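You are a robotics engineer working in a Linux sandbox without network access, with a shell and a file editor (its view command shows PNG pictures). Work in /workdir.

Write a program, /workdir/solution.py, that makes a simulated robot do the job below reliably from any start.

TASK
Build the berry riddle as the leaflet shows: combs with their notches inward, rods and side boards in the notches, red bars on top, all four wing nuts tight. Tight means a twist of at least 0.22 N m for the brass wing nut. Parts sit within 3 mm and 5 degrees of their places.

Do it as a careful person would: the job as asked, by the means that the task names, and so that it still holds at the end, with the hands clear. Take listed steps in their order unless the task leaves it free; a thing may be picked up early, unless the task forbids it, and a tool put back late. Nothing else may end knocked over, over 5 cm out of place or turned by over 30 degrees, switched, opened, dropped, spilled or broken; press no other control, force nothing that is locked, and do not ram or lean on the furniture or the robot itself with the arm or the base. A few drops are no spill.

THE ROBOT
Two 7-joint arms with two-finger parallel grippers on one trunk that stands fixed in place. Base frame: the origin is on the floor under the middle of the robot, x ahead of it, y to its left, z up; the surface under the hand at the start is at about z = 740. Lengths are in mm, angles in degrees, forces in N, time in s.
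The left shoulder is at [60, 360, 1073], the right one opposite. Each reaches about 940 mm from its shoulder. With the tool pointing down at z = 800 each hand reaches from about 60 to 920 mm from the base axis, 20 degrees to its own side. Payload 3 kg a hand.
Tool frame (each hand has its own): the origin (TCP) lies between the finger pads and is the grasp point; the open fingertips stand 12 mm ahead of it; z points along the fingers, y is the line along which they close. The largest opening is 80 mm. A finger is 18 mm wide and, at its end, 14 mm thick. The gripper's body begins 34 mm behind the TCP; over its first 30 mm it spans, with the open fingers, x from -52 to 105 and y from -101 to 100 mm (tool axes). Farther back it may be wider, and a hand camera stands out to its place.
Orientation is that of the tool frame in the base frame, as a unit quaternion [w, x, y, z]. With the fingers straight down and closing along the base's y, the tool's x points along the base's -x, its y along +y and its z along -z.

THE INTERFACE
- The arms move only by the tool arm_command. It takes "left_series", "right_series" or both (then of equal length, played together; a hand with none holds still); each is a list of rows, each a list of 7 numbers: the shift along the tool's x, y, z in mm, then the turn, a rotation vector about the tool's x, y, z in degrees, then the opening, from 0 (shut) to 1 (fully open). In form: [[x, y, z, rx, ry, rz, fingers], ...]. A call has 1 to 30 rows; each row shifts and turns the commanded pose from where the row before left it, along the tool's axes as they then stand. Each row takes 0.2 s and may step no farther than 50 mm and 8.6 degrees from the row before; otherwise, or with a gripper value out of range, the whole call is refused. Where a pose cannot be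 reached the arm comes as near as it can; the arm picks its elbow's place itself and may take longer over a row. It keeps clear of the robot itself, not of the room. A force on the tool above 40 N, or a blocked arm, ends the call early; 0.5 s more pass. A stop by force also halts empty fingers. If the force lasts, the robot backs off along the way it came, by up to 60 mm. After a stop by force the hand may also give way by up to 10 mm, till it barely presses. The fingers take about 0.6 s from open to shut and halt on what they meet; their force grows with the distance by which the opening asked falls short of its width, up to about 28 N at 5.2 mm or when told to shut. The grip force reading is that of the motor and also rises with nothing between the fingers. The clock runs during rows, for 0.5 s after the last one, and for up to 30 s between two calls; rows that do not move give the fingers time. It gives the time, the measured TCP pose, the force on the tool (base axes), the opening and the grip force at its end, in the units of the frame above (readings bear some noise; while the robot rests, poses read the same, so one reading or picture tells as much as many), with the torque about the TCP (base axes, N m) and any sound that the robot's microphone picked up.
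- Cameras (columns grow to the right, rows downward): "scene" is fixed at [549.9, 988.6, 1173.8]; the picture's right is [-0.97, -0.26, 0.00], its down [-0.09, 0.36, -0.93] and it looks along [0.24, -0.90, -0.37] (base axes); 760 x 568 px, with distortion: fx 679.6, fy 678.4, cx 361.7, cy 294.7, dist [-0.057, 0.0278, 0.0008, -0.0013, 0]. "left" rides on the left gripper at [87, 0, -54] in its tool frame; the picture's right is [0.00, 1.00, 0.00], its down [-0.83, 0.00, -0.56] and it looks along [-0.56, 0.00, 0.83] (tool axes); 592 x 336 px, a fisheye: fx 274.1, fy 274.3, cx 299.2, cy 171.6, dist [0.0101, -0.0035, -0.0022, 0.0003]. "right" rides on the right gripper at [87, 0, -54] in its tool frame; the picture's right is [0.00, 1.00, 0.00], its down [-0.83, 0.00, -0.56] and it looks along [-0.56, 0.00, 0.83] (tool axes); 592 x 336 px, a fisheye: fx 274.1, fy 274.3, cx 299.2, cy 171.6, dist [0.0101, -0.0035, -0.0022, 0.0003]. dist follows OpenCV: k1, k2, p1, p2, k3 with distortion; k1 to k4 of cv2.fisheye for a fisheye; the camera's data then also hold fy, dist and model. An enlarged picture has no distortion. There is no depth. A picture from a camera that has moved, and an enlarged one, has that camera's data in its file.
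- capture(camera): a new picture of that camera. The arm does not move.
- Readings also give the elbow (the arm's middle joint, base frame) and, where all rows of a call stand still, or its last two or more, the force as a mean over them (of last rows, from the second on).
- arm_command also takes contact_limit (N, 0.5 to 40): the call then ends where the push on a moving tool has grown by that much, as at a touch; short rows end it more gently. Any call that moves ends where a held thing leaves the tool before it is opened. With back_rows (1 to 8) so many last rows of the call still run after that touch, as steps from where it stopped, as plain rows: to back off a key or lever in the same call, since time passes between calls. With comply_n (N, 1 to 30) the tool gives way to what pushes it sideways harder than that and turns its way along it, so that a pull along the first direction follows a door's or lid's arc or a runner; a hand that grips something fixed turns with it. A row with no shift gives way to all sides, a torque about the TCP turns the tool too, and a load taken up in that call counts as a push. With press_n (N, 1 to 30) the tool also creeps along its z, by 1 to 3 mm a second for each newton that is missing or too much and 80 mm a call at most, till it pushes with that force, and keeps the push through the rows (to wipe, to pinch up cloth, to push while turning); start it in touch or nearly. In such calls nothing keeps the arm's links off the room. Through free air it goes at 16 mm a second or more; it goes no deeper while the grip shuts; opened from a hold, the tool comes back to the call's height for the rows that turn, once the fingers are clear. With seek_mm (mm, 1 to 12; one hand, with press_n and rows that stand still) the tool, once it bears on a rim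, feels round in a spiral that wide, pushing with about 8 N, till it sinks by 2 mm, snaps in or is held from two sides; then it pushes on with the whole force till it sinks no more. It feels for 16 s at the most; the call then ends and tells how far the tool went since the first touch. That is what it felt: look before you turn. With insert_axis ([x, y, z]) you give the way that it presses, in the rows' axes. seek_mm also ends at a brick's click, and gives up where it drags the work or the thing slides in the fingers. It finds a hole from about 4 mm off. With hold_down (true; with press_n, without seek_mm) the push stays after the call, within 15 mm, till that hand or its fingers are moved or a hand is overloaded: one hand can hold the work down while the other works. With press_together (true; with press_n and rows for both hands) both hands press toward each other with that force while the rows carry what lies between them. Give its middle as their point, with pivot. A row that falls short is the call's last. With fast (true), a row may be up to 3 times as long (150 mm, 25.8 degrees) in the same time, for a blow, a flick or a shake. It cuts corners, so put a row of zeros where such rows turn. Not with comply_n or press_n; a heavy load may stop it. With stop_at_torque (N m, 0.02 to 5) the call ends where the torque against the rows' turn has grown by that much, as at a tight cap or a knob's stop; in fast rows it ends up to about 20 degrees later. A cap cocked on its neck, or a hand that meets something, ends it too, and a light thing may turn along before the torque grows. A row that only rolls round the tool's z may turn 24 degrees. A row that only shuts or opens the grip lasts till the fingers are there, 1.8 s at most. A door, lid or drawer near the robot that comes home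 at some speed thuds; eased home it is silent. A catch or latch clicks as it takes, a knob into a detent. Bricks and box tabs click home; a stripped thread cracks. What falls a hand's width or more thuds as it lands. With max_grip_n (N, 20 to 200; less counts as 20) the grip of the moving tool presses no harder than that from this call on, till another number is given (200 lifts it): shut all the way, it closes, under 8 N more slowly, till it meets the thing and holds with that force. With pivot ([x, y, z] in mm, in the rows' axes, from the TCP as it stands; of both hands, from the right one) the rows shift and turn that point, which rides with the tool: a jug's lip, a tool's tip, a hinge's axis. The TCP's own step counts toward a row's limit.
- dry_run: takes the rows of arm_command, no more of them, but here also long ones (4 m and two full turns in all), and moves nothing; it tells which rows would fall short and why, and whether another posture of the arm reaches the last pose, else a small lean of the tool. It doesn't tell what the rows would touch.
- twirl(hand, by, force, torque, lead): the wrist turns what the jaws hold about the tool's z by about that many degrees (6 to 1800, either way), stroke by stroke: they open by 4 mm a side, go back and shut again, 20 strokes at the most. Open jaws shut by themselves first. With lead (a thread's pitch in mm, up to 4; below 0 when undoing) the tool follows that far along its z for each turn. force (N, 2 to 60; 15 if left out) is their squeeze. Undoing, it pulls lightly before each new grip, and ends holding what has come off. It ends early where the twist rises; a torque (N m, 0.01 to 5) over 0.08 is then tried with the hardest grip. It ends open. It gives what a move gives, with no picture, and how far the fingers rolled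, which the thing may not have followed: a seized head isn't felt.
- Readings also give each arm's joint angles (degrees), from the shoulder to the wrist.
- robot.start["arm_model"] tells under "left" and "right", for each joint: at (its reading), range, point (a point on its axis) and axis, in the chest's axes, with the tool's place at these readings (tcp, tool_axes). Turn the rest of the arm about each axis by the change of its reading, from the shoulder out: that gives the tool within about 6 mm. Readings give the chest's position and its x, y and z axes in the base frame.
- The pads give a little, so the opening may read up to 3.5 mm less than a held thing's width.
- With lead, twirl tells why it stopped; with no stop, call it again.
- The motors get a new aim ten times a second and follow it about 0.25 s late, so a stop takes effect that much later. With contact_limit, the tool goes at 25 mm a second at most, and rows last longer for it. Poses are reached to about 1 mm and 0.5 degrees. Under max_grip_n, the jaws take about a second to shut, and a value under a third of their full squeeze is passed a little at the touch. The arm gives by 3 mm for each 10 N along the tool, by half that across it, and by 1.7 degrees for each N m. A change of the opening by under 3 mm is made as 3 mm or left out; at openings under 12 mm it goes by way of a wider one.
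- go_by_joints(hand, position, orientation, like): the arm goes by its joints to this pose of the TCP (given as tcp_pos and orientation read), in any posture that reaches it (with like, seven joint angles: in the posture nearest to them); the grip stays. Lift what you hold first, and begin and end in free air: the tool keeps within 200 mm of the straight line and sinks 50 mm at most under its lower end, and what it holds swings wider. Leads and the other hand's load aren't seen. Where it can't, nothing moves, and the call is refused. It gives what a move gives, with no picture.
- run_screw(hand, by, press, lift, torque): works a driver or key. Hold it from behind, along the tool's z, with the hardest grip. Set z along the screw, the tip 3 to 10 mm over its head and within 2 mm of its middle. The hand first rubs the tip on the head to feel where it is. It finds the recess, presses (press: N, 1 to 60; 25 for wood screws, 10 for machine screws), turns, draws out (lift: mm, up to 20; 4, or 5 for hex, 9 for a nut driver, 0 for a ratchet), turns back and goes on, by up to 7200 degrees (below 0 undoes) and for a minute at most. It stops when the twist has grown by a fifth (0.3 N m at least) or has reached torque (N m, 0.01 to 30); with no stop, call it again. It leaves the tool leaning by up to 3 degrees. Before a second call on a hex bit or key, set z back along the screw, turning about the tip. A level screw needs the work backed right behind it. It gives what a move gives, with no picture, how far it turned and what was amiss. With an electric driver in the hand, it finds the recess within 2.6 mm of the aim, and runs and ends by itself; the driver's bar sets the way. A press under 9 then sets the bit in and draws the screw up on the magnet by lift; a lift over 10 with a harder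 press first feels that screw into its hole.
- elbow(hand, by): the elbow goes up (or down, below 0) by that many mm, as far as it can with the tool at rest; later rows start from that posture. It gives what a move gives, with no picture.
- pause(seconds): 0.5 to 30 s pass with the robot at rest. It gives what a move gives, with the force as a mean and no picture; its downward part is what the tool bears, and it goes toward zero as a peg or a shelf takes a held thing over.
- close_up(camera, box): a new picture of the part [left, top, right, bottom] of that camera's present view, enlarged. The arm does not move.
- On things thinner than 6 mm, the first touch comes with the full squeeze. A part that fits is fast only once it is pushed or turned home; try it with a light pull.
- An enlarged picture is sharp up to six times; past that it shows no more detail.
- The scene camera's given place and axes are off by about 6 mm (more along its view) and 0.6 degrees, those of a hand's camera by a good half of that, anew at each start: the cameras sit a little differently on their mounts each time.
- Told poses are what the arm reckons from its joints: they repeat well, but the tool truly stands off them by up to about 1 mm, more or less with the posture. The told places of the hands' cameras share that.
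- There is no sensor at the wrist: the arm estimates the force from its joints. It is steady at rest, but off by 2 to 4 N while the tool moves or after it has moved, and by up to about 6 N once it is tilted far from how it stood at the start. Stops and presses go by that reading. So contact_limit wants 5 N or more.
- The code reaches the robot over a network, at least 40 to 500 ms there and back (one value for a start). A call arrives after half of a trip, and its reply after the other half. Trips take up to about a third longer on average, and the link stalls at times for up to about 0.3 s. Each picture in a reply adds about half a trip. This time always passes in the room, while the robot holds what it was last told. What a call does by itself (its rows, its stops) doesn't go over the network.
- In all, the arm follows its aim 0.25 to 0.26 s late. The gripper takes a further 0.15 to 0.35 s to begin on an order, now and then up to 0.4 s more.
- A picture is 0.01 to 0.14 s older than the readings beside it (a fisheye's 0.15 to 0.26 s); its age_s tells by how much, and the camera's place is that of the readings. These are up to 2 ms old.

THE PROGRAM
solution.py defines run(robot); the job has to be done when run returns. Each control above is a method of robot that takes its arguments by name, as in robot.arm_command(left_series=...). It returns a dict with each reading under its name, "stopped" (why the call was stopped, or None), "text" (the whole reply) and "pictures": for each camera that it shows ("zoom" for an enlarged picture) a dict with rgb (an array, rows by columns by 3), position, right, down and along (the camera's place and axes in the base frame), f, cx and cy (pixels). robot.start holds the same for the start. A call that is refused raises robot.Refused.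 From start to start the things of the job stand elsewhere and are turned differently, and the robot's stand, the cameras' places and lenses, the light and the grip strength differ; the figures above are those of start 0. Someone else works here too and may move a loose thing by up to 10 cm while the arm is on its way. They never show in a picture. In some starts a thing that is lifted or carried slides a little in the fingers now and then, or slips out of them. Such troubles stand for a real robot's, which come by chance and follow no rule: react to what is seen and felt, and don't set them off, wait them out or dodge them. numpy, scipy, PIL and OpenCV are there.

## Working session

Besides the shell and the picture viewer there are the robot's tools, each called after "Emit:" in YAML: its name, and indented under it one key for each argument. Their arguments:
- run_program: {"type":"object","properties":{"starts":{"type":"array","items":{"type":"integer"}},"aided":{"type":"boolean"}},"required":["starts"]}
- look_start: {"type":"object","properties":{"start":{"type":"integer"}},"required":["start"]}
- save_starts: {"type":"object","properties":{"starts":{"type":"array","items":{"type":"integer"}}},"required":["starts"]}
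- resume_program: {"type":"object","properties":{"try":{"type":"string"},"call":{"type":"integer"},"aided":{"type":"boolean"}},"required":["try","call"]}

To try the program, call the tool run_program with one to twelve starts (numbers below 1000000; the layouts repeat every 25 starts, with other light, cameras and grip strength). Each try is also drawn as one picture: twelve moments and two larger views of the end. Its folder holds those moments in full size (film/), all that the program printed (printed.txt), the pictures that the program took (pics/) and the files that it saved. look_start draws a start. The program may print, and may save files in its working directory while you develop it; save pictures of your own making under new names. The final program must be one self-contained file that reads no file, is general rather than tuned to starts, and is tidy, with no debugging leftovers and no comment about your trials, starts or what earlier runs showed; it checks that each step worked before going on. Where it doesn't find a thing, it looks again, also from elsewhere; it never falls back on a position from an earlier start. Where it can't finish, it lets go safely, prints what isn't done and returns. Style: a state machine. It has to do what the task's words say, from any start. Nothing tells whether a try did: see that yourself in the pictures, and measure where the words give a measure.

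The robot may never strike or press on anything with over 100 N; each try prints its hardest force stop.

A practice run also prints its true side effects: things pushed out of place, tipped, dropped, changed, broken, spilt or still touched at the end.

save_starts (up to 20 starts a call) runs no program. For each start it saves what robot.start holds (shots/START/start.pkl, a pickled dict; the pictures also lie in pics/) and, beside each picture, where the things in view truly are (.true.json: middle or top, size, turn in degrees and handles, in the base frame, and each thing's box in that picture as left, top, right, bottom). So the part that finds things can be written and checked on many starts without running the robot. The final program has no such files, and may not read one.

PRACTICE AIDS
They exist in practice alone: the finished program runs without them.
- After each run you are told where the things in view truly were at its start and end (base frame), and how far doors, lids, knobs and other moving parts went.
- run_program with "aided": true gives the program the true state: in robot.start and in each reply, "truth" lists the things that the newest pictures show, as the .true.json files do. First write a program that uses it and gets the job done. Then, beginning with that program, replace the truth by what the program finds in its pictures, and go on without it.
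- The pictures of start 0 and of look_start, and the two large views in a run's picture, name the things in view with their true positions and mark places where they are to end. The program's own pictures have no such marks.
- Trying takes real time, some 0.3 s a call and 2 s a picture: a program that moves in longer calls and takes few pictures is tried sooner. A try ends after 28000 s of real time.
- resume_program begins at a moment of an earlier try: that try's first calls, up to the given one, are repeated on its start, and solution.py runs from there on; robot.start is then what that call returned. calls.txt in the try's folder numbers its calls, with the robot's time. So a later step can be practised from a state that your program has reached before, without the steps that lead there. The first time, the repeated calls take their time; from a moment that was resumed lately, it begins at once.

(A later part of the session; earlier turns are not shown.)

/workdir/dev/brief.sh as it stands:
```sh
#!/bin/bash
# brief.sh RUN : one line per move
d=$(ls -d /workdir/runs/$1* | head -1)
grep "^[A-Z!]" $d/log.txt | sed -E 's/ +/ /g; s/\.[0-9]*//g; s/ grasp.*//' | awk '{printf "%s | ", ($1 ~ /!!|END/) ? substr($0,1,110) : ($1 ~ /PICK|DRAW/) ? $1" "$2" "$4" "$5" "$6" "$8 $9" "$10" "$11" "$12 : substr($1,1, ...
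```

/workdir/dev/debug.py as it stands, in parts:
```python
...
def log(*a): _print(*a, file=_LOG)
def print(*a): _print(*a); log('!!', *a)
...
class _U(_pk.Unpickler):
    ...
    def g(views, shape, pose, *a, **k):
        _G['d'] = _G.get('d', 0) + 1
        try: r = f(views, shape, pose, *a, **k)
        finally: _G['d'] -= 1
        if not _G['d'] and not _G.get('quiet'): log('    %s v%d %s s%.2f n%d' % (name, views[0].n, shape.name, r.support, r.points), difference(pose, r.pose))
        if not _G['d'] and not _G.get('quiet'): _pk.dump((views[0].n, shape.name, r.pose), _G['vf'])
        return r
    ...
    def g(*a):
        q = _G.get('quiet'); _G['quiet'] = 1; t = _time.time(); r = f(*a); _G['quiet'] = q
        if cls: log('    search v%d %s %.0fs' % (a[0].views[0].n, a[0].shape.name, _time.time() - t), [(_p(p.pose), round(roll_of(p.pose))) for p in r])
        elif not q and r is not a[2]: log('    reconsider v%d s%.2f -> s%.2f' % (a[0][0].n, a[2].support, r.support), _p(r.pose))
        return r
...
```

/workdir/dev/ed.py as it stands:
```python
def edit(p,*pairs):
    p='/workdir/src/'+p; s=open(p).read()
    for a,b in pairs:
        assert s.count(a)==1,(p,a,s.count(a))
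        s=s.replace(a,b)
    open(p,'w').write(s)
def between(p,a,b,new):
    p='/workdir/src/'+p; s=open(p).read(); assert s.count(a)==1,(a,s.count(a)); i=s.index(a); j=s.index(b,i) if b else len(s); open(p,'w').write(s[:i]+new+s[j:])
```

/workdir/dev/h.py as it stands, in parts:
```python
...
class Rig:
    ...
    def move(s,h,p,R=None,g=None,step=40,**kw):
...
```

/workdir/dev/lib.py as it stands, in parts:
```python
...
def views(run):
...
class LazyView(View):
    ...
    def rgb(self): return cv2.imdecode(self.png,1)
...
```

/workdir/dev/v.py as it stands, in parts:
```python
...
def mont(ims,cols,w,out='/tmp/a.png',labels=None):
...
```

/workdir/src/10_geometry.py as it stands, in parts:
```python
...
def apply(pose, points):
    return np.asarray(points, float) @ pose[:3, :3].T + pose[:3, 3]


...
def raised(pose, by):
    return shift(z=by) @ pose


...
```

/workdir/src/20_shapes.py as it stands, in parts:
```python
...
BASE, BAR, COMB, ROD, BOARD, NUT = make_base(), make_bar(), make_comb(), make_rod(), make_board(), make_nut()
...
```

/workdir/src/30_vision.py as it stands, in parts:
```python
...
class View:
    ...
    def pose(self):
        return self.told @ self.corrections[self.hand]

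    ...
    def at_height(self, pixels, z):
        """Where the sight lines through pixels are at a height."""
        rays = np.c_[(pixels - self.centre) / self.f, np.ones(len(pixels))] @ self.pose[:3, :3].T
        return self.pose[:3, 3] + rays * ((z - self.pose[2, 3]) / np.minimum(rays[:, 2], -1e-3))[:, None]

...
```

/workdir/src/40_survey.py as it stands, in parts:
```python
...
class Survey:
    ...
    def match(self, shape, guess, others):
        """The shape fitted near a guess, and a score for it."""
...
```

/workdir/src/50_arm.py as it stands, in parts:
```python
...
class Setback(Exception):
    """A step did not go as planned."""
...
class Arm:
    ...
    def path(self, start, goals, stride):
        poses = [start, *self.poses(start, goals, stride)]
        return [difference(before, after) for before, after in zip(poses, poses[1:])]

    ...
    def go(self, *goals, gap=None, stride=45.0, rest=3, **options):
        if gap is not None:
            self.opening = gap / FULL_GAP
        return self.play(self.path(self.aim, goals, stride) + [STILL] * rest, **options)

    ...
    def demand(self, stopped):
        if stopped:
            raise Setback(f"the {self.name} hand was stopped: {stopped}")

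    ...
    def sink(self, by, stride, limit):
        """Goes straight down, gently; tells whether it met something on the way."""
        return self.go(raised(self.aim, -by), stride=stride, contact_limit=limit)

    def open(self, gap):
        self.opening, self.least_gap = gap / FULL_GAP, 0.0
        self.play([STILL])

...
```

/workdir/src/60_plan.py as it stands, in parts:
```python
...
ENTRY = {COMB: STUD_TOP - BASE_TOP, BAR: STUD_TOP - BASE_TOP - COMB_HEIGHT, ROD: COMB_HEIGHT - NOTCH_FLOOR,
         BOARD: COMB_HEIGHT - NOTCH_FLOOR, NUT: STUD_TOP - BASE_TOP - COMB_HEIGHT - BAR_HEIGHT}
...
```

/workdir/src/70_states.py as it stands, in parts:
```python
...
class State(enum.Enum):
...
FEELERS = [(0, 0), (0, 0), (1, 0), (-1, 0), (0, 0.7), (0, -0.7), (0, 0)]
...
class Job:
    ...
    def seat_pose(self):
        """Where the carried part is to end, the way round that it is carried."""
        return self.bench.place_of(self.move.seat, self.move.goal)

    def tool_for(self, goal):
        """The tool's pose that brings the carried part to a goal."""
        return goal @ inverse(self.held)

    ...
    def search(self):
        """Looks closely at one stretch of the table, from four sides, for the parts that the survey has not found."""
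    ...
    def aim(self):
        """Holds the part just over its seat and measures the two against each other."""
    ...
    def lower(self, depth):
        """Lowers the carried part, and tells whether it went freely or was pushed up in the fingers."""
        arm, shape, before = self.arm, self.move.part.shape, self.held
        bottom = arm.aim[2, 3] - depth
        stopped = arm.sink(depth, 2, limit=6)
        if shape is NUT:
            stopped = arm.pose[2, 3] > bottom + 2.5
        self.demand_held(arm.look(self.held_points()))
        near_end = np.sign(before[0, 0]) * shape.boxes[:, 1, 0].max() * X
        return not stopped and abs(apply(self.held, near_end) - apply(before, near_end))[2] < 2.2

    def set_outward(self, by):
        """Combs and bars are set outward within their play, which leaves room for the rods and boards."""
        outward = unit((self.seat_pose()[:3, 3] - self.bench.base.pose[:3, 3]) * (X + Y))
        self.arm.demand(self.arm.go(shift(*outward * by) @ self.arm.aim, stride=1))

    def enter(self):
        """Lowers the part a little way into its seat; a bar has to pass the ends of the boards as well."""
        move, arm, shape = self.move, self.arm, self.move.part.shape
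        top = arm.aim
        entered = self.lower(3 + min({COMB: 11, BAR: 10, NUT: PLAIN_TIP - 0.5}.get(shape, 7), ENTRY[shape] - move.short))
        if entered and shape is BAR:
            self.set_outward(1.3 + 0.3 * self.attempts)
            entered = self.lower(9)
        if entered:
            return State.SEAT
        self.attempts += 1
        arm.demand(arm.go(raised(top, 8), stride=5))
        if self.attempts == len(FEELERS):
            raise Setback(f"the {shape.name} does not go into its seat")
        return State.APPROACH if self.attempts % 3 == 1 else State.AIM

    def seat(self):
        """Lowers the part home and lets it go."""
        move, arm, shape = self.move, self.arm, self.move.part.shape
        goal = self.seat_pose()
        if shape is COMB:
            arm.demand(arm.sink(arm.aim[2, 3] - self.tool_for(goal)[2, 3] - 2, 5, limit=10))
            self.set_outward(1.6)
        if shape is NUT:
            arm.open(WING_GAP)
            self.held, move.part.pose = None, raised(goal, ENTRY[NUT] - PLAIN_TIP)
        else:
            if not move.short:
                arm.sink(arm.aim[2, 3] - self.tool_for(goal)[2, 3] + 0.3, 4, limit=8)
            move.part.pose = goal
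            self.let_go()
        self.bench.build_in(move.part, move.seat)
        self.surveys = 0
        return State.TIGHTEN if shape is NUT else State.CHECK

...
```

```bash
cd /workdir; dev/brief.sh 035_start93 | sed -n 1,8p | cut -c1-330; grep -n -B14 -A6 "passed its limit" runs/035_start93/log.txt | cut -c1-230 | head -70; dev/brief.sh 035_start94 | cut -c1-200 | sed -n 2,40p; dev/brief.sh 035_start97 | cut -c1-260 | grep -A1 '!! PICK'
```

```text
CALc0 | CALc11 | SURc22 | CHOc31 | 
PICK c31 r123 left board [62021 740 98 0 | PARc41 | !! PARK: the part has slipped out of the left hand | RECc45 | SURc46 | CHOc55 | 
PICK c55 r191 right board [67319 740 86 0 | PARc65 | CHOc73 | 
DRAW_BASE c73 r223 right base [8490 740 97 0 | !! DRAW_BASE: the right hand was stopped: stopped in row 12 (right hand): the force on the tool passed its lim | RECc81 | SURc83 | CHOc92 | 
DRAW_BASE c92 r322 right base [776-1 738 95 0] | SURc105 | CHOc114 | 
PICK c114 r396 right comb [882 -262 740 173 | APPc125 | AIMc127 | ENTc130 | SEAc132 | CHEc137 | CHOc141 | 
PICK c141 r444 right comb [795 -176 739 -0 | PARc151 | CHOc159 | 
PICK c159 r473 right comb [880 -256 740 0 | APPc169 | AIMc171 | ENTc174 | SEAc176 | CHEc181 | CHOc185 | 
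46-PARK c65 t156 r210
47-    fit v26 board s0.97 n153 [-0.01 -0.05 -0.77 -0.06  0.4  -0.  ]
48-    sink 48.4 [-0.03  1.11 -1.73  0.13 -0.1  -0.14] F [ 0.9 -0.1  2.2]
49-    fit v27 board s0.98 n325 [ 1.25  0.68 -0.14 -0.07 -0.11  0.07]
50-    refine v27 board s0.99 n330 [-0.09  0.05  0.   -0.   -0.    0.  ]
51-CHOOSE c73 t168 r222
52-DRAW_BASE c73 t168 r223 right base at [849.14   0.51 740.13  97.     0.  ] to [675.   0. 740.  90.   0.] grasp [  0. -89.  29.] gap 28 short 0.0 roll 0.0
53-    fit v28 riddle s0.92 n277 [ 0.67 -0.42  0.02 -0.03  0.03  0.02]
54-    refine v28 riddle s0.91 n273 [-0.01 -0.05  0.   -0.    0.    0.  ]
55-    fit v29 riddle s0.96 n144 [ 2.93 -0.61 -0.68 -0.47  0.09 -0.03]
56-    refine v29 riddle s0.83 n123 [ 0.16  0.28 -0.   -0.   -0.   -0.  ]
57-    align [-0.56  0.43 -0.12  0.1  -0.33  0.02] -> [-0.56  0.43 -0.12  0.1  -0.33  0.02] 0
58-    sink 33.5 [-0.83  0.4   0.07  0.08 -0.33  0.  ] F [0.4 1.6 1.6]
59-    shut 14.0 -> 14.0
60:    stop c81 stopped in row 12 (right hand): the force on the tool passed its limit at 40 N (the readings are from after the stop); the commanded pose is now the measured one
61:!! DRAW_BASE: the right hand was stopped: stopped in row 12 (right hand): the force on the tool passed its limit at 40 N (the readings are from after the stop); the commanded pose is now the measured one
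62-RECOVER c81 t185 r236
63-SURVEY c83 t188 r238
64-    fit v30 riddle s0.22 n249 [ 2.06  0.82  0.    0.   -0.   -1.19]
65-    fit v30 riddle s0.12 n138 [ 2.47 -1.96  0.    0.   -0.   -1.4 ]
66-    fit v30 riddle s0.21 n228 [  1.45 -12.46   0.    -0.    -0.    -0.99]
67-    fit v30 riddle s0.26 n301 [ 2.55 -0.41  0.    0.   -0.   -1.19]
--
1269-    fit v234 nut s0.08 n11 [ -1.08   0.22   0.77   0.04  -0.59 -24.78]
1270-    fit v234 nut s0.57 n70 [ 0.32 -0.    0.62 -0.1   0.11 -0.13]
1271-    sink 48.4 [ 0.57  0.44 -0.12 -0.28 -0.02  0.07] F [ 1.   0.3 -1.3]
1272-    fit v235 nut s0.91 n114 [ 0.52 -1.21 -0.62  0.46  0.11 -3.84]
1273-    refine v235 nut s0.93 n116 [ 0.14 -0.17 -0.    0.   -0.   -0.03]
1274-CHOOSE c872 t1636 r2332
1275-PICK c872 t1636 r2334 left nut at [ 611.52 -172.13  740.     56.13    0.  ] to [ 620. -196.  740.   60.    0.] grasp [-4.02  0.   14.96] gap 28.500000010623786 short 0 roll 0
1276-    fit v236 nut s0.91 n91 [-0.04 -0.09 -0.22  0.12  0.04 -0.03]
1277-    refine v236 nut s0.91 n91 [ 0.04 -0.04 -0.    0.    0.    0.01]
1278-    fit v237 nut s0.71 n118 [-0.43  0.22 -0.49  0.43 -0.14 -0.15]
1279-    refine v237 nut s0.63 n106 [ 0.11 -0.16 -0.    0.   -0.    0.03]
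1280-    fit v237 nut s0.68 n113 [-0.72  0.39 -1.42  0.68  0.08 -0.08]
1281-    refine v237 nut s0.63 n107 [ 0.39 -0.33 -0.    0.   -0.   -0.04]
1282-    align [ 0.19  0.77  0.12 -0.07  0.02 -0.08] -> [ 0.19  0.77  0.12 -0.07  0.02 -0.08] 0
1283:    stop c878 stopped in row 11 (left hand): the force on the tool passed its limit at 40 N (the readings are from after the stop); the commanded pose is now the measured one
1284-    sink 43.0 [ 0.62  0.94  0.24 -0.08  0.19 -0.1 ] F [ 1.4 -0.8 -1.9]
1285-    shut 16.5 -> 14.3
1286-    fit v238 nut s0.73 n88 [-0.02  0.13 -0.7   0.3   0.79 -0.81]
1287-PARK c882 t1650 r2343
1288-    fit v239 nut s0.65 n80 [ 0.43 -0.16  1.67  0.48  0.97  0.21]
1289-    fit v239 nut s0.35 n37 [-0.22 -0.1   5.8   1.75  4.22 -7.4 ]
PICK c31 r127 right board [61714 740 95 0 | PARc42 | !! PARK: the part has slipped out of the right hand | RECc44 | SURc44 | CHOc53 | 
PICK c53 r190 right board [667-4 739 89 0 | PARc64 | CHOc72 | 
PICK c72 r223 left board [621-11 739 94 0 | PARc83 | CHOc91 | 
DRAW_BASE c91 r252 right base [840-3 739 94 0 | SURc104 | CHOc113 | 
PICK c113 r334 right comb [809 -194 740 4 | APPc124 | !! APPROACH: the part has slipped out of the right hand | RECc126 | SURc126 | SEAc135 | CHOc144 | 
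PICK c144 r529 right board [665 -312 747 99 | !! PICK: the board lies otherwise than it seemed to | CHOc146 | 
PICK c146 r546 right board [700 -288 744 -80 | HANc156 | PARc166 | RECc172 | SURc173 | CHOc182 | 
PICK c182 r668 right comb [752 -185 740 8 | APPc192 | AIMc194 | ENTc198 | SEAc200 | CHEc205 | CHOc209 | 
PICK c209 r715 right comb [819 -241 740 -179 | APPc219 | !! APPROACH: the part has slipped out of the right hand | RECc221 | CHEc221 | SURc225 | CHOc234 | 
PICK c234 r774 right comb [763 -242 740 -179 | APPc245 | !! APPROACH: the part has slipped out of the right hand | RECc248 | CHEc248 | SURc253 | CHOc262 | 
PICK c262 r848 right comb [717 -179 760 167 | HANc273 | PARc282 | RECc288 | CHEc289 | SURc293 | CHOc302 | 
PICK c302 r939 left comb [697 526 752 -179 | !! PICK: the comb is not where it was | RECc307 | CHEc308 | SURc312 | CHOc321 | 
PICK c321 r995 left comb [673589 752 174 90 | HANc332 | PARc342 | RECc349 | CHEc350 | SURc354 | CHOc363 | 
PICK c363 r1097 right comb [759 -185 740 179 | APPc374 | AIMc376 | ENTc379 | APPc382 | AIMc384 | ENTc389 | SEAc391 | CHEc396 | CHOc400 | 
PICK c400 r1164 left rod [779480 746 -0 0 | APPc411 | AIMc413 | ENTc416 | SEAc418 | CHEc421 | CHOc427 | 
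PICK c427 r1202 left rod [769388 758 0 0 | APPc437 | AIMc439 | ENTc444 | SEAc446 | CHEc449 | CHOc453 | 
PICK c453 r1237 left rod [768347 758 0 0 | APPc463 | AIMc465 | ENTc468 | SEAc470 | CHEc473 | CHOc477 | 
PICK c477 r1277 left rod [768303 758 0 0 | APPc487 | AIMc489 | ENTc492 | SEAc494 | CHEc497 | CHOc501 | 
PICK c501 r1311 left rod [768262 758 0 0 | APPc511 | AIMc513 | ENTc516 | SEAc518 | CHEc520 | CHOc524 | 
PICK c524 r1344 left rod [768221 758 0 0 | APPc534 | AIMc536 | ENTc539 | SEAc541 | CHEc543 | CHOc547 | 
PICK c547 r1376 left rod [761181 758 0 0 | APPc557 | AIMc559 | ENTc562 | SEAc564 | CHEc566 | CHOc570 | 
PICK c570 r1412 left board [599294 740 89 0 | APPc580 | AIMc582 | ENTc589 | SEAc591 | CHEc594 | CHOc598 | 
PICK c598 r1453 left board [79931 740 -89 0 | APPc608 | AIMc610 | ENTc616 | SEAc618 | CHEc621 | CHOc625 | 
PICK c625 r1492 right bar [814 -286 740 176 | APPc636 | AIMc638 | ENTc642 | SEAc647 | CHEc650 | CHOc654 | 
PICK c654 r1539 right bar [933 -359 740 172 | APPc664 | AIMc666 | ENTc670 | SEAc675 | CHEc678 | !! CHECK: a bar does not lie home | SURc682 | SEAc691 | SURc700 | SEAc709 | SEAc718 | CHOc727 | 
PICK c727 r1665 left bar [672114 811 0 5] | PARc737 | RECc743 | CHEc744 | !! CHECK: the riddle is not where it was | RECc748 | SURc748 | CHOc757 | 
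DRAW_BASE c757 r1798 right base [700-2 740 71 0 | SURc769 | CHOc778 | 
PICK c778 r1843 left bar [751259 740 90 0 | APPc788 | AIMc790 | ENTc795 | SEAc800 | CHEc803 | CHOc807 | 
PICK c807 r1891 right nut [633 -398 740 -170 | APPc818 | AIMc820 | ENTc824 | SEAc826 | TIGc827 | CHOc878 | 
PICK c878 r2079 right nut [771 -401 740 176 | APPc889 | AIMc891 | ENTc894 | APPc897 | AIMc899 | ENTc903 | SEAc905 | TIGc906 | CHOc961 | 
PICK c961 r2290 right nut [631 -279 740 -1 | APPc972 | AIMc974 | ENTc978 | SEAc980 | TIGc981 | CHOc1036 | 
PICK c1036 r2484 right nut [621 -221 740 149 | PARc1047 | CHOc1055 | 
PICK c1055 r2511 left nut [610 -197 740 60 | APPc1066 | AIMc1068 | ENTc1072 | SEAc1074 | TIGc1075 | CHOc1130 | 
FINc1130 | END c1132 t2553 r2702 {'left': array([ 1, -1 , -0, 0, 0, 0]), 'right': array([-1, 4, -7, 0, -0, 0])} | 
PICK c299 r832 left board [779 280 771 -175 | !! PICK: the board lies otherwise than it seemed to | CHOc301 | 
PICK c301 r847 left board [782267 767 179 82] | !! PICK: the board is not where it was | RECc305 | CHEc306 | SURc310 | CHOc319 | 
PICK c319 r889 left rod [770182 758 -0 0 | APPc330 | AIMc332 | ENTc335 | SEAc337 | CHEc340 | CHOc344 | 
PICK c344 r931 left rod [770221 758 -0 0 | !! PICK: the part has slipped out of the left hand | RECc355 | CHEc355 | SURc359 | CHOc368 | 
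PICK c368 r983 left rod [773211 761 7 2] | !! PICK: the part has slipped out of the left hand | RECc379 | CHEc380 | SURc384 | CHOc393 | 
PICK c393 r1038 left rod [774214 761 6 2] | APPc406 | AIMc408 | ENTc411 | SEAc413 | CHEc416 | CHOc420 | 
--
PICK c446 r1133 left rod [770262 758 -0 0 | !! PICK: the left hand was stopped: stopped in row 6 (left hand): the force on the tool changed by as much as  | RECc453 | CHEc454 | SURc458 | CHOc467 | 
PICK c467 r1174 left rod [753288 759 175 3] | PARc478 | RECc484 | CHEc485 | SURc489 | CHOc498 | 
--
PICK c810 r1882 right nut [664 -331 740 159 | !! PICK: the fingers did not shut on the nut | RECc818 | CHEc819 | SURc823 | CHOc832 | 
PICK c832 r1913 right nut [688 -282 740 116 | APPc843 | AIMc845 | ENTc849 | APPc852 | AIMc854 | ENTc859 | AIMc862 | ENTc866 | AIMc869 | ENTc872 | SEAc874 | TIGc875 | CHOc930 | 
```

```bash
cd /workdir && awk '/^APPROACH c664/,/^SURVEY c682/' runs/035_start94/log.txt | cut -c1-200; awk '/^PICK c727/,/^SURVEY c748/' runs/035_start94/log.txt | cut -c1-220; ls runs/035_start93 runs/035_start93/film | head -30
```

```text
APPROACH c664 t1492 r1550
    fit v211 riddle s0.90 n805 [0.05 0.16 0.55 0.01 0.04 0.03]
    refine v211 riddle s0.89 n793 [-0.05 -0.17  0.04 -0.   -0.   -0.  ]
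AIM c666 t1496 r1555
    fit v212 bar s0.85 n104 [ 0.02 -0.07  0.44 -0.02  0.26  0.04]
    fit v212 stud s0.99 n79 [-0.13 -0.   -0.    0.   -0.    0.  ]
    align [ 0.13  0.54 -0.09  0.29  0.14 -0.24] -> [ 0.58 -0.36 -0.47  0.29  0.03 -0.24] 1
ENTER c670 t1505 r1564
    sink 13.0 [-0.06  0.26 -0.52  0.14 -0.01 -0.42] F [ 4.1 -0.9  2.1]
    fit v213 bar s0.84 n103 [-0.06  0.06  0.15  0.1   0.17 -0.02]
    sink 9.0 [ 0.09  0.02 -2.72  0.16 -0.46 -0.19] F [ 4.8 -1.9  4.3]
    fit v214 bar s0.83 n101 [-0.85  0.13  2.43  0.01  2.67 -0.14]
SEAT c675 t1512 r1576
    stop c676 stopped in row 4 (right hand): the force on the tool changed by as much as was asked; the commanded pose now lies on the row's line, as far along as the tool got
    sink 19.3 [ -2.39   0.23 -14.68   0.04  -0.35  -0.18] F [ 4.4 -2.6  0.7]
CHECK c678 t1517 r1581
    fit v215 riddle s0.87 n1521 [ 0.05  0.37  0.7   0.06 -0.04  0.08]
    refine v215 riddle s0.85 n1495 [-0.33 -0.24  0.05  0.    0.   -0.01]
    refine v215 bar s0.90 n503 [ 0.1  -0.03  0.08 -0.15 -0.   -0.03]
    refine v215 bar s0.16 n68 [-0.29  1.72 -0.01 -0.07  0.    0.54]
    fit v215 bar s0.92 n517 [-0.65 -0.14 13.12  1.45  5.56 -0.02]
!! CHECK: a bar does not lie home
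SURVEY c682 t1522 r1587
PICK c727 t1606 r1665 left bar at [672.75 114.35 811.93   0.45   5.68] to [750. 260. 740.  90.   0.] grasp [-34.   0.  17.] gap 37.17103741782195 short 0 roll 0
    fit v237 bar s0.95 n242 [-0.61 -0.04 -0.85 -0.01 -0.18  0.05]
    fit v238 bar s0.89 n193 [ 0.38  0.27  0.12 -0.   -0.04 -0.05]
    align [ 0.28 -0.74 -0.36 -0.15  0.15  0.21] -> [ 0.28 -0.74 -0.36 -0.15  0.15  0.21] 0
    sink 32.2 [ 0.51 -0.42 -0.42 -0.13  0.11  0.2 ] F [ 0.6 -0.6  2.9]
    shut 24.0 -> 23.8
    fit v239 bar s0.75 n123 [ 1.22  1.16 -2.99  4.08 -3.74  0.34]
PARK c737 t1635 r1685
    fit v240 bar s0.24 n41 [ 1.76  0.31  0.81 -1.71 -5.5  -0.33]
    fit v240 bar s0.12 n18 [ 2.87 -0.08 -3.19 -1.24  1.46 -0.56]
    fit v240 bar s0.14 n21 [ 6.07  0.23  3.87 -1.48 -0.61 -0.68]
    fit v240 bar s0.12 n21 [ 2.62  0.01  4.26 -1.43 -0.24 -0.66]
    fit v240 bar s0.12 n19 [ 0.21 -0.06  0.46  0.12  0.6   0.2 ]
    stop c741 stopped in row 8 (left hand): the force on the tool changed by as much as was asked; the commanded pose now lies on the row's line, as far along as the tool got
    sink 48.4 [ -1.78   2.63 -21.89  -0.12  -0.53   0.58] F [0.4 1.  2.7]
RECOVER c743 t1647 r1700
CHECK c744 t1649 r1701
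    fit v241 riddle s0.19 n382 [ 0.24  0.09 -0.66 -0.06 -0.01 -0.26]
    refine v241 riddle s0.20 n392 [ 0.14  0.05 -0.   -0.   -0.   -0.08]
!! CHECK: the riddle is not where it was
RECOVER c748 t1655 r1708
SURVEY c748 t1655 r1708
runs/035_start93:
calls.txt
film
film.png
log.txt
pics
printed.txt
solution.py
states.pk
views.pk

runs/035_start93/film:
00_0s.png
01_54s.png
02_117s.png
03_195s.png
04_320s.png
05_445s.png
06_618s.png
07_855s.png
08_1173s.png
09_1371s.png
10_1613s.png
11_1870s.png
```

```bash
cd /workdir && cat > dev/gates.py <<'E'
import re,sys,glob,numpy as np
def vec(s): return np.array([float(x) for x in s.split()])
H=dict(bar=96,comb=96,rod=123.5,board=123.5,nut=18)
rows=[]
for d in sys.argv[2:]:
    L=open(d+'/log.txt').read().split('\n'); part=None; blocks=[]
    for l in L:
        if re.match(r'[A-Z_]+ c\d',l): blocks.append([l])
        elif blocks: blocks[-1].append(l)
    for i,b in enumerate(blocks):
        if b[0].startswith('PICK'): part=b[0].split()[5]; g=vec(re.search(r'grasp \[(.*?)\]',b[0])[1])
        if b[0].startswith('ENTER') and part==sys.argv[1]:
            out=[]
            for k,l in enumerate(b):
                m=re.match(r'    sink (\S+) \[(.*?)\] F \[(.*?)\]',l)
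                if m:
                    fits=[]
                    for x in b[k+1:]:
                        f=re.match(r'    fit v\d+ \w+ s(\S+) n\d+ \[(.*?)\]',x)
                        if not f: break
                        fits.append((float(f[1]),vec(f[2])))
                    if not fits: continue
                    s,v=fits[0]; e=[v[2]-np.radians(v[4])*x for x in(H[part],-H[part])]
                    out.append('%s%.1f F%.0f s%.2f%s ends %.1f %.1f'%('S' if 'stop c' in b[k-1] else '',-vec(m[2])[2],vec(m[3])[2],s,'*'*(len(fits)>1),*e))
            n=blocks[i+1]; nxt=n[0].split()[0]
            if nxt=='SEAT':
                ss=[-vec(m[1])[2] for m in(re.match(r'    sink \S+ \[(.*?)\]',l) for l in n) if m]
                nxt+=' short '+' '.join('%.1f'%x for x in ss)+(' NOTHOME' if any('!!' in l for l in blocks[i+2]) else '')
            print(d[-7:].replace('start',''),b[0].split()[1],' | '.join(out),'->',nxt)
E
python3 dev/gates.py bar runs/032_* runs/033_* runs/034_* runs/035_* > /tmp/g.txt; wc -l /tmp/g.txt; grep -v SEAT /tmp/g.txt; echo; python3 - <<'E'
import re
for l in open('/tmp/g.txt'):
    if 'SEAT' in l:
        e=[abs(float(x)) for m in re.finditer(r'ends (\S+) (\S+)',l) for x in m.groups()]; s=float(re.search(r'short (\S+)',l)[1])
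        if max(e)>1.5 or s>1.8 or 'NOT' in l: print(l.strip())
E
```

```text
85 /tmp/g.txt
70 c432 S9.9 F-0 s0.97 ends -0.2 0.1 -> APPROACH
70 c441 S10.4 F2 s0.95 ends -0.1 0.2 -> AIM
72 c893 S10.1 F1 s0.95 ends -0.0 0.1 -> APPROACH
72 c928 S9.8 F1 s0.97 ends 0.2 -0.1 -> APPROACH
79 c457 S10.1 F-2 s0.86 ends -0.1 -0.0 -> APPROACH
81 c382 S9.2 F-2 s0.99 ends -0.1 0.1 -> APPROACH
81 c390 S8.0 F-1 s1.00 ends -1.1 2.1 -> AIM
84 c389 S1.4 F1 s0.96 ends -4.1 8.5 -> APPROACH
86 c410 S9.0 F-1 s0.88 ends 0.0 -0.0 -> APPROACH
86 c418 S9.2 F0 s0.90 ends -0.0 0.0 -> AIM
86 c452 -0.3 F0 s0.89 ends -0.2 -0.0 | S6.5 F0 s0.88 ends -1.5 0.8 -> APPROACH
90 c449 S8.2 F1 s0.92 ends -0.1 0.0 -> APPROACH
90 c458 0.0 F1 s0.93 ends -0.2 0.0 | S5.7 F0 s0.93 ends -0.1 -0.0 -> AIM
97 c647 0.1 F1 s0.89 ends 0.1 -0.1 | S0.9 F1 s0.88 ends -0.0 -0.1 -> APPROACH

94 c670 0.5 F2 s0.84 ends -0.1 0.4 | 2.7 F4 s0.83 ends -2.0 6.9 -> SEAT short 14.7 NOTHOME
```

```bash
cd /workdir && for p in comb rod board nut; do python3 dev/gates.py $p runs/032_* runs/033_* runs/034_* runs/035_* > /tmp/g.txt; echo == $p $(grep -c SEAT /tmp/g.txt) ok, $(grep -vc SEAT /tmp/g.txt) retried; [ $p != nut ] && grep -v SEAT /tmp/g.txt | head -24; echo; python3 - $p <<'E'
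import re,sys,numpy as np
S=[]
for l in open('/tmp/g.txt'):
    if 'SEAT' in l:
        e=[abs(float(x)) for m in re.finditer(r'ends (\S+) (\S+)',l) for x in m.groups()]; s=re.search(r'short (.*?)( NOT|$)',l)[1].split(); s=float(s[-1]) if s else 0; S.append(s)
        if max(e,default=0)>1.8 or s>2.5 or 'NOT' in l: print(l.strip())
print('short pct',np.percentile(S,[0,5,50,95,100]))
E
done
```

```text
== comb 78 ok, 31 retried
62 c181 S9.9 F1 s0.49* ends 0.7 -0.9 -> APPROACH
62 c190 S10.7 F3 s0.48* ends 0.1 -0.1 -> AIM
62 c197 S10.7 F0 s0.51* ends 0.2 -0.4 -> AIM
62 c203 S10.1 F1 s0.50* ends 0.4 -1.5 -> APPROACH
62 c211 S10.7 F-1 s0.46* ends 0.1 -0.1 -> AIM
62 c218 S10.3 F-1 s0.44* ends 0.1 0.3 -> RECOVER
62 c258 S10.0 F-1 s0.50* ends 0.2 -0.5 -> APPROACH
62 c266 S10.6 F2 s0.49* ends 0.3 0.4 -> AIM
62 c272 S10.1 F-1 s0.50* ends 0.1 -0.6 -> AIM
62 c278 S10.6 F1 s0.50* ends 0.1 -0.8 -> APPROACH
62 c287 S10.2 F0 s0.49* ends -0.0 -0.2 -> AIM
62 c293 S10.1 F0 s0.44* ends 0.4 -0.6 -> RECOVER
62 c331 S10.2 F0 s0.51* ends 0.7 -1.1 -> APPROACH
62 c339 S10.3 F-1 s0.49* ends 0.2 -0.5 -> AIM
62 c345 S10.8 F2 s0.51* ends -0.0 0.0 -> AIM
62 c351 S10.5 F0 s0.47* ends 0.3 -0.4 -> APPROACH
62 c359 S10.3 F-1 s0.51* ends -0.0 0.0 -> AIM
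62 c367 S9.6 F1 s0.48* ends 0.6 -0.4 -> AIM
62 c373 S11.0 F1 s0.48* ends -0.0 -0.0 -> RECOVER
62 c413 S9.6 F-1 s0.49* ends 1.4 -2.8 -> APPROACH
62 c422 S10.9 F0 s0.48* ends 0.1 -0.2 -> AIM
62 c428 S10.6 F-0 s0.48* ends 0.4 -1.0 -> AIM
62 c434 S9.6 F-1 s0.51* ends 0.6 -1.5 -> APPROACH
62 c442 S9.9 F-1 s0.50* ends 0.4 -0.8 -> AIM

short pct [-0.2  0.1  0.6  1.3  1.6]
== rod 262 ok, 10 retried
72 c421 S5.4 F3 s0.88 ends -4.4 3.2 -> APPROACH
72 c429 S2.9 F3 s0.87 ends -2.1 1.9 -> AIM
72 c474 3.3 F8 s0.90 ends -3.6 11.0 -> APPROACH
72 c482 S6.0 F2 s0.88 ends -4.7 4.9 -> AIM
72 c488 S4.9 F1 s0.95 ends -2.4 4.8 -> AIM
77 c191 0.7 F-1 s0.43* ends -2.6 0.4 -> RECOVER
77 c232 0.7 F-1 s0.43* ends -3.0 0.6 -> RECOVER
77 c319 0.9 F-0 s0.68* ends 1.3 0.2 -> APPROACH
83 c252 -0.4 F3 s0.66* ends 4.0 -0.9 -> APPROACH
83 c260 0.3 F1 s0.82 ends 0.2 8.5 -> AIM

57 c182 -0.2 F0 s0.88 ends 2.0 -0.3 -> SEAT short 0.6
63 c273 -0.0 F-1 s0.98 ends -2.2 0.4 -> SEAT short 0.2
63 c320 0.5 F-2 s1.00 ends 0.4 -1.9 -> SEAT short
63 c343 -0.3 F-1 s1.00 ends 0.4 -1.9 -> SEAT short
64 c159 -0.6 F0 s0.79 ends 0.6 -2.1 -> SEAT short 0.2
64 c183 -0.2 F1 s0.93 ends -1.9 0.4 -> SEAT short -0.2
64 c207 -0.2 F0 s0.86 ends -1.9 0.5 -> SEAT short -0.1
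64 c231 -0.2 F0 s0.85 ends -2.4 0.5 -> SEAT short -0.0
64 c258 0.0 F1 s0.99 ends -3.7 0.8 -> SEAT short
64 c281 -0.4 F-0 s0.93 ends -4.0 0.7 -> SEAT short
67 c158 0.5 F-0 s0.99 ends -2.6 1.0 -> SEAT short 0.7
67 c255 -0.3 F0 s0.99 ends 1.0 -3.5 -> SEAT short
67 c301 -0.5 F-1 s0.96 ends 1.0 -5.8 -> SEAT short
68 c205 -0.4 F-2 s0.92 ends 1.9 -0.4 -> SEAT short 0.1
71 c185 -0.6 F-0 s0.75 ends -2.8 0.3 -> SEAT short -0.2
71 c305 -0.2 F-0 s0.80 ends -2.1 0.1 -> SEAT short
72 c288 2.4 F5 s0.82 ends -1.0 -1.0 -> SEAT short  NOTHOME
72 c494 4.9 F12 s0.92 ends -2.2 3.6 -> SEAT short  NOTHOME
74 c243 -0.2 F-1 s0.90 ends 0.7 -2.8 -> SEAT short -0.2
75 c334 0.4 F2 s1.00 ends 0.6 -3.1 -> SEAT short 0.5
76 c342 0.9 F-0 s0.98 ends -2.2 0.3 -> SEAT short 0.3
77 c164 1.1 F0 s0.64* ends -2.1 1.2 -> SEAT short 0.9
77 c270 0.6 F-1 s0.55* ends -2.1 0.6 -> SEAT short 0.9
77 c327 1.0 F-0 s0.77 ends 2.4 0.3 -> SEAT short 0.7
77 c351 0.6 F-0 s0.65* ends -3.0 0.7 -> SEAT short
78 c795 -0.1 F1 s0.96 ends -2.2 0.3 -> SEAT short
79 c206 0.1 F-2 s0.90 ends -1.9 0.2 -> SEAT short -0.5
80 c186 -0.4 F-0 s0.91 ends -2.0 0.1 -> SEAT short -0.1
80 c309 -0.2 F0 s0.97 ends -2.1 0.6 -> SEAT short
81 c158 0.8 F-1 s1.00 ends 0.4 -2.6 -> SEAT short 0.5
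81 c182 0.8 F-1 s1.00 ends -2.4 0.4 -> SEAT short 0.6
81 c230 0.5 F-2 s1.00 ends -2.9 0.4 -> SEAT short 0.6
81 c277 0.3 F-1 s1.00 ends 0.2 -2.1 -> SEAT short
81 c300 0.5 F-0 s1.00 ends 0.4 -2.3 -> SEAT short
83 c179 -0.2 F2 s0.83 ends 0.8 -2.3 -> SEAT short 0.5
83 c270 -0.6 F2 s0.77 ends 7.7 -1.8 -> SEAT short 2.0
84 c163 1.2 F-0 s0.94 ends 0.6 -3.5 -> SEAT short 0.5
84 c187 0.3 F-0 s0.70 ends -3.5 0.5 -> SEAT short -0.1
84 c236 0.3 F0 s0.79 ends -2.5 0.2 -> SEAT short 0.6
84 c262 0.4 F0 s0.93 ends -2.4 0.4 -> SEAT short
84 c285 0.5 F-0 s0.85 ends 0.4 -2.0 -> SEAT short
84 c308 0.1 F-0 s0.96 ends 0.4 -1.9 -> SEAT short
86 c179 -0.4 F0 s0.99 ends -5.1 0.9 -> SEAT short -0.1
86 c203 -0.0 F-3 s0.99 ends -4.4 0.8 -> SEAT short -0.3
86 c227 -0.4 F-2 s1.00 ends -3.5 0.6 -> SEAT short -0.4
86 c251 0.2 F-0 s0.80 ends -4.9 0.7 -> SEAT short -0.0
86 c276 -0.5 F-1 s0.99 ends -3.0 0.4 -> SEAT short
86 c299 -0.5 F-1 s1.00 ends 0.2 -2.8 -> SEAT short
86 c322 -0.4 F-3 s0.95 ends 0.6 -3.7 -> SEAT short
87 c312 0.7 F1 s1.00 ends -2.6 0.2 -> SEAT short
88 c246 0.3 F-2 s0.90 ends -2.8 0.2 -> SEAT short 0.1
88 c270 -0.0 F-1 s0.89 ends -2.6 0.2 -> SEAT short -0.0
88 c341 0.2 F-0 s0.90 ends -2.5 0.0 -> SEAT short 0.4
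89 c161 -0.5 F-0 s0.90 ends 1.1 -2.6 -> SEAT short 0.1
89 c185 -0.3 F-0 s0.87 ends -1.9 0.7 -> SEAT short -0.3
89 c257 -0.3 F1 s0.99 ends -1.9 0.8 -> SEAT short
90 c253 -0.3 F3 s0.99 ends -2.0 0.5 -> SEAT short 0.1
92 c258 0.2 F-1 s0.96 ends -3.4 1.0 -> SEAT short 0.0
92 c282 0.2 F-1 s0.93 ends -2.2 0.4 -> SEAT short 0.5
92 c353 0.1 F0 s0.97 ends 1.4 -6.2 -> SEAT short
93 c252 -0.1 F-1 s0.90 ends -4.4 0.5 -> SEAT short 0.2
93 c301 -0.1 F-2 s0.87 ends -3.3 0.3 -> SEAT short 0.4
93 c350 0.3 F-2 s0.88 ends -2.2 0.5 -> SEAT short 0.2
95 c339 0.3 F2 s0.74 ends 2.0 0.1 -> SEAT short 0.6
96 c159 -0.1 F2 s0.98 ends -1.9 0.4 -> SEAT short -0.0
97 c438 -0.2 F1 s0.97 ends -3.0 0.6 -> SEAT short
99 c254 0.2 F0 s1.00 ends 0.5 -2.1 -> SEAT short 0.2
99 c278 0.1 F-0 s1.00 ends -2.1 0.3 -> SEAT short 0.3
99 c353 0.4 F0 s1.00 ends -2.7 0.4 -> SEAT short -0.2
99 c382 -0.2 F-0 s1.00 ends 0.3 -2.2 -> SEAT short
99 c429 -0.2 F-1 s0.98 ends 0.3 -2.2 -> SEAT short
short pct [-0.8 -0.2  0.   0.9  2. ]
== board 70 ok, 2 retried
68 c377 0.7 F-0 s0.96 ends -3.2 3.4 -> APPROACH
92 c406 -0.2 F1 s0.98 ends -1.9 2.3 -> APPROACH

57 c334 0.1 F1 s0.92 ends 2.1 -1.8 -> SEAT short 1.2
63 c366 0.2 F-2 s0.96 ends 0.1 0.4 -> SEAT short 3.3
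64 c335 -0.6 F-1 s0.97 ends -0.1 -2.5 -> SEAT short 0.3
65 c324 0.3 F0 s0.94 ends 0.9 -2.0 -> SEAT short 0.5
67 c324 -0.0 F-0 s0.94 ends 0.1 -2.0 -> SEAT short 0.1
77 c431 1.0 F1 s0.91 ends 1.4 3.2 -> SEAT short 3.8
78 c826 0.3 F1 s0.91 ends -0.5 -2.1 -> SEAT short 0.6
81 c331 -0.1 F0 s0.97 ends 0.3 -2.1 -> SEAT short 0.7
82 c347 0.5 F2 s0.93 ends -2.5 -0.3 -> SEAT short 0.8
82 c379 -0.4 F1 s0.96 ends -0.1 -2.6 -> SEAT short 0.6
86 c353 -0.2 F0 s0.94 ends 0.1 -3.1 -> SEAT short 0.6
87 c415 -0.5 F2 s0.96 ends -2.1 0.6 -> SEAT short 0.5
88 c493 -0.7 F-2 s0.94 ends -0.1 -2.0 -> SEAT short 0.1
92 c378 0.3 F-1 s0.92 ends -0.6 -2.9 -> SEAT short 0.2
93 c551 -0.1 F1 s0.99 ends -0.7 1.2 -> SEAT short 2.9
97 c569 0.7 F1 s0.96 ends 1.9 -0.4 -> SEAT short 2.8
98 c556 0.4 F-0 s0.91 ends -1.8 2.8 -> SEAT short 1.1
99 c485 0.2 F-0 s0.93 ends -0.4 -2.0 -> SEAT short 0.3
short pct [0.    0.145 0.9   2.665 3.8  ]
== nut 136 ok, 38 retried

short pct [0. 0. 0. 0. 0.]
```

```bash
cd /workdir && python3 - <<'E'
import sys; sys.path.insert(0,'dev')
from ed import *
edit('70_states.py',
('''        near_end = np.sign(before[0, 0]) * shape.boxes[:, 1, 0].max() * X
        return not stopped and abs(apply(self.held, near_end) - apply(before, near_end))[2] < 2.2
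''','''        near_end = np.sign(before[0, 0]) * shape.boxes[:, 1, 0].max() * X
        ends = [near_end, -near_end] if shape in (COMB, BAR) else [near_end]   # a thin part's far end is not measured well
        return not stopped and np.abs(apply(self.held, ends) - apply(before, ends))[:, 2].max() < 2.2

    def back_off(self, top):
        """Draws the part out again, for another attempt."""
        self.attempts += 1
        self.arm.demand(self.arm.go(top, stride=5))
        if self.attempts == len(FEELERS):
            raise Setback(f"the {self.move.part.shape.name} does not go into its seat")
        return State.APPROACH if self.attempts % 3 == 1 else State.AIM
'''),
('''        if entered:
            return State.SEAT
        self.attempts += 1
        arm.demand(arm.go(raised(top, 8), stride=5))
        if self.attempts == len(FEELERS):
            raise Setback(f"the {shape.name} does not go into its seat")
        return State.APPROACH if self.attempts % 3 == 1 else State.AIM
''','''        return State.SEAT if entered else self.back_off(raised(top, 8))
'''),
('''        goal = self.seat_pose()
        if shape is COMB:
            arm.demand(arm.sink(arm.aim[2, 3] - self.tool_for(goal)[2, 3] - 2, 5, limit=10))
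''','''        goal = self.seat_pose()
        bottom = self.tool_for(goal)[2, 3]
        if shape is COMB:
            arm.demand(arm.sink(arm.aim[2, 3] - bottom - 2, 5, limit=10))
'''),
('''                arm.sink(arm.aim[2, 3] - self.tool_for(goal)[2, 3] + 0.3, 4, limit=8)
''','''                arm.sink(arm.aim[2, 3] - bottom + 0.3, 4, limit=8)
                if arm.pose[2, 3] > bottom + 6:
                    return self.back_off(at_height(arm.aim, bottom + ENTRY[shape] + 11))
'''))
E
cat > /tmp/a.py <<'E'
from lib import *
V=views('035_start93')
for i in (27,29,30,31,33,34):
    v=V[i]; print(i,v.state,v.call,[(t['name'][:9],t['centre'],t['yaw']) for t in v.truth if t['name'] in('riddle base','side board','notched comb')])
mont([V[i].rgb[:,:,::-1] for i in (28,30,31,32)],4,450)
E
./py /tmp/a.py
```

```text
27 PARK 73 [('riddle ba', [849.0, 1.0, 785.0], -83.0), ('notched c', [795.0, -176.0, 750.0], -91.0), ('side boar', [610.0, 283.0, 759.0], -90.0), ('notched c', [881.0, -262.0, 750.0], 84.0), ('side boar', [890.0, -207.0, 759.0], -180.0)]
29 DRAW_BASE 77 [('riddle ba', [849.0, 1.0, 785.0], -83.0), ('notched c', [795.0, -176.0, 750.0], -91.0), ('side boar', [610.0, 283.0, 759.0], -90.0), ('notched c', [881.0, -262.0, 750.0], 84.0), ('side boar', [890.0, -207.0, 759.0], -180.0)]
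30 SURVEY 85 [('riddle ba', [775.0, -1.0, 785.0], -84.0), ('notched c', [795.0, -176.0, 750.0], -91.0), ('side boar', [610.0, 283.0, 759.0], -90.0), ('notched c', [881.0, -262.0, 750.0], 84.0), ('side boar', [890.0, -207.0, 759.0], -180.0)]
31 SURVEY 87 [('riddle ba', [775.0, -1.0, 785.0], -84.0), ('notched c', [795.0, -176.0, 750.0], -91.0), ('side boar', [610.0, 283.0, 759.0], -90.0), ('notched c', [881.0, -262.0, 750.0], 84.0), ('side boar', [890.0, -207.0, 759.0], -180.0)]
33 SURVEY 92 [('riddle ba', [775.0, -1.0, 785.0], -84.0), ('notched c', [795.0, -176.0, 750.0], -91.0), ('side boar', [610.0, 283.0, 759.0], -90.0), ('notched c', [881.0, -262.0, 750.0], 84.0), ('side boar', [890.0, -207.0, 759.0], -180.0)]
34 DRAW_BASE 95 [('riddle ba', [775.0, -1.0, 785.0], -84.0), ('notched c', [795.0, -176.0, 750.0], -91.0), ('side boar', [610.0, 283.0, 759.0], -90.0), ('notched c', [881.0, -262.0, 750.0], 84.0), ('side boar', [890.0, -207.0, 759.0], -180.0)]
```

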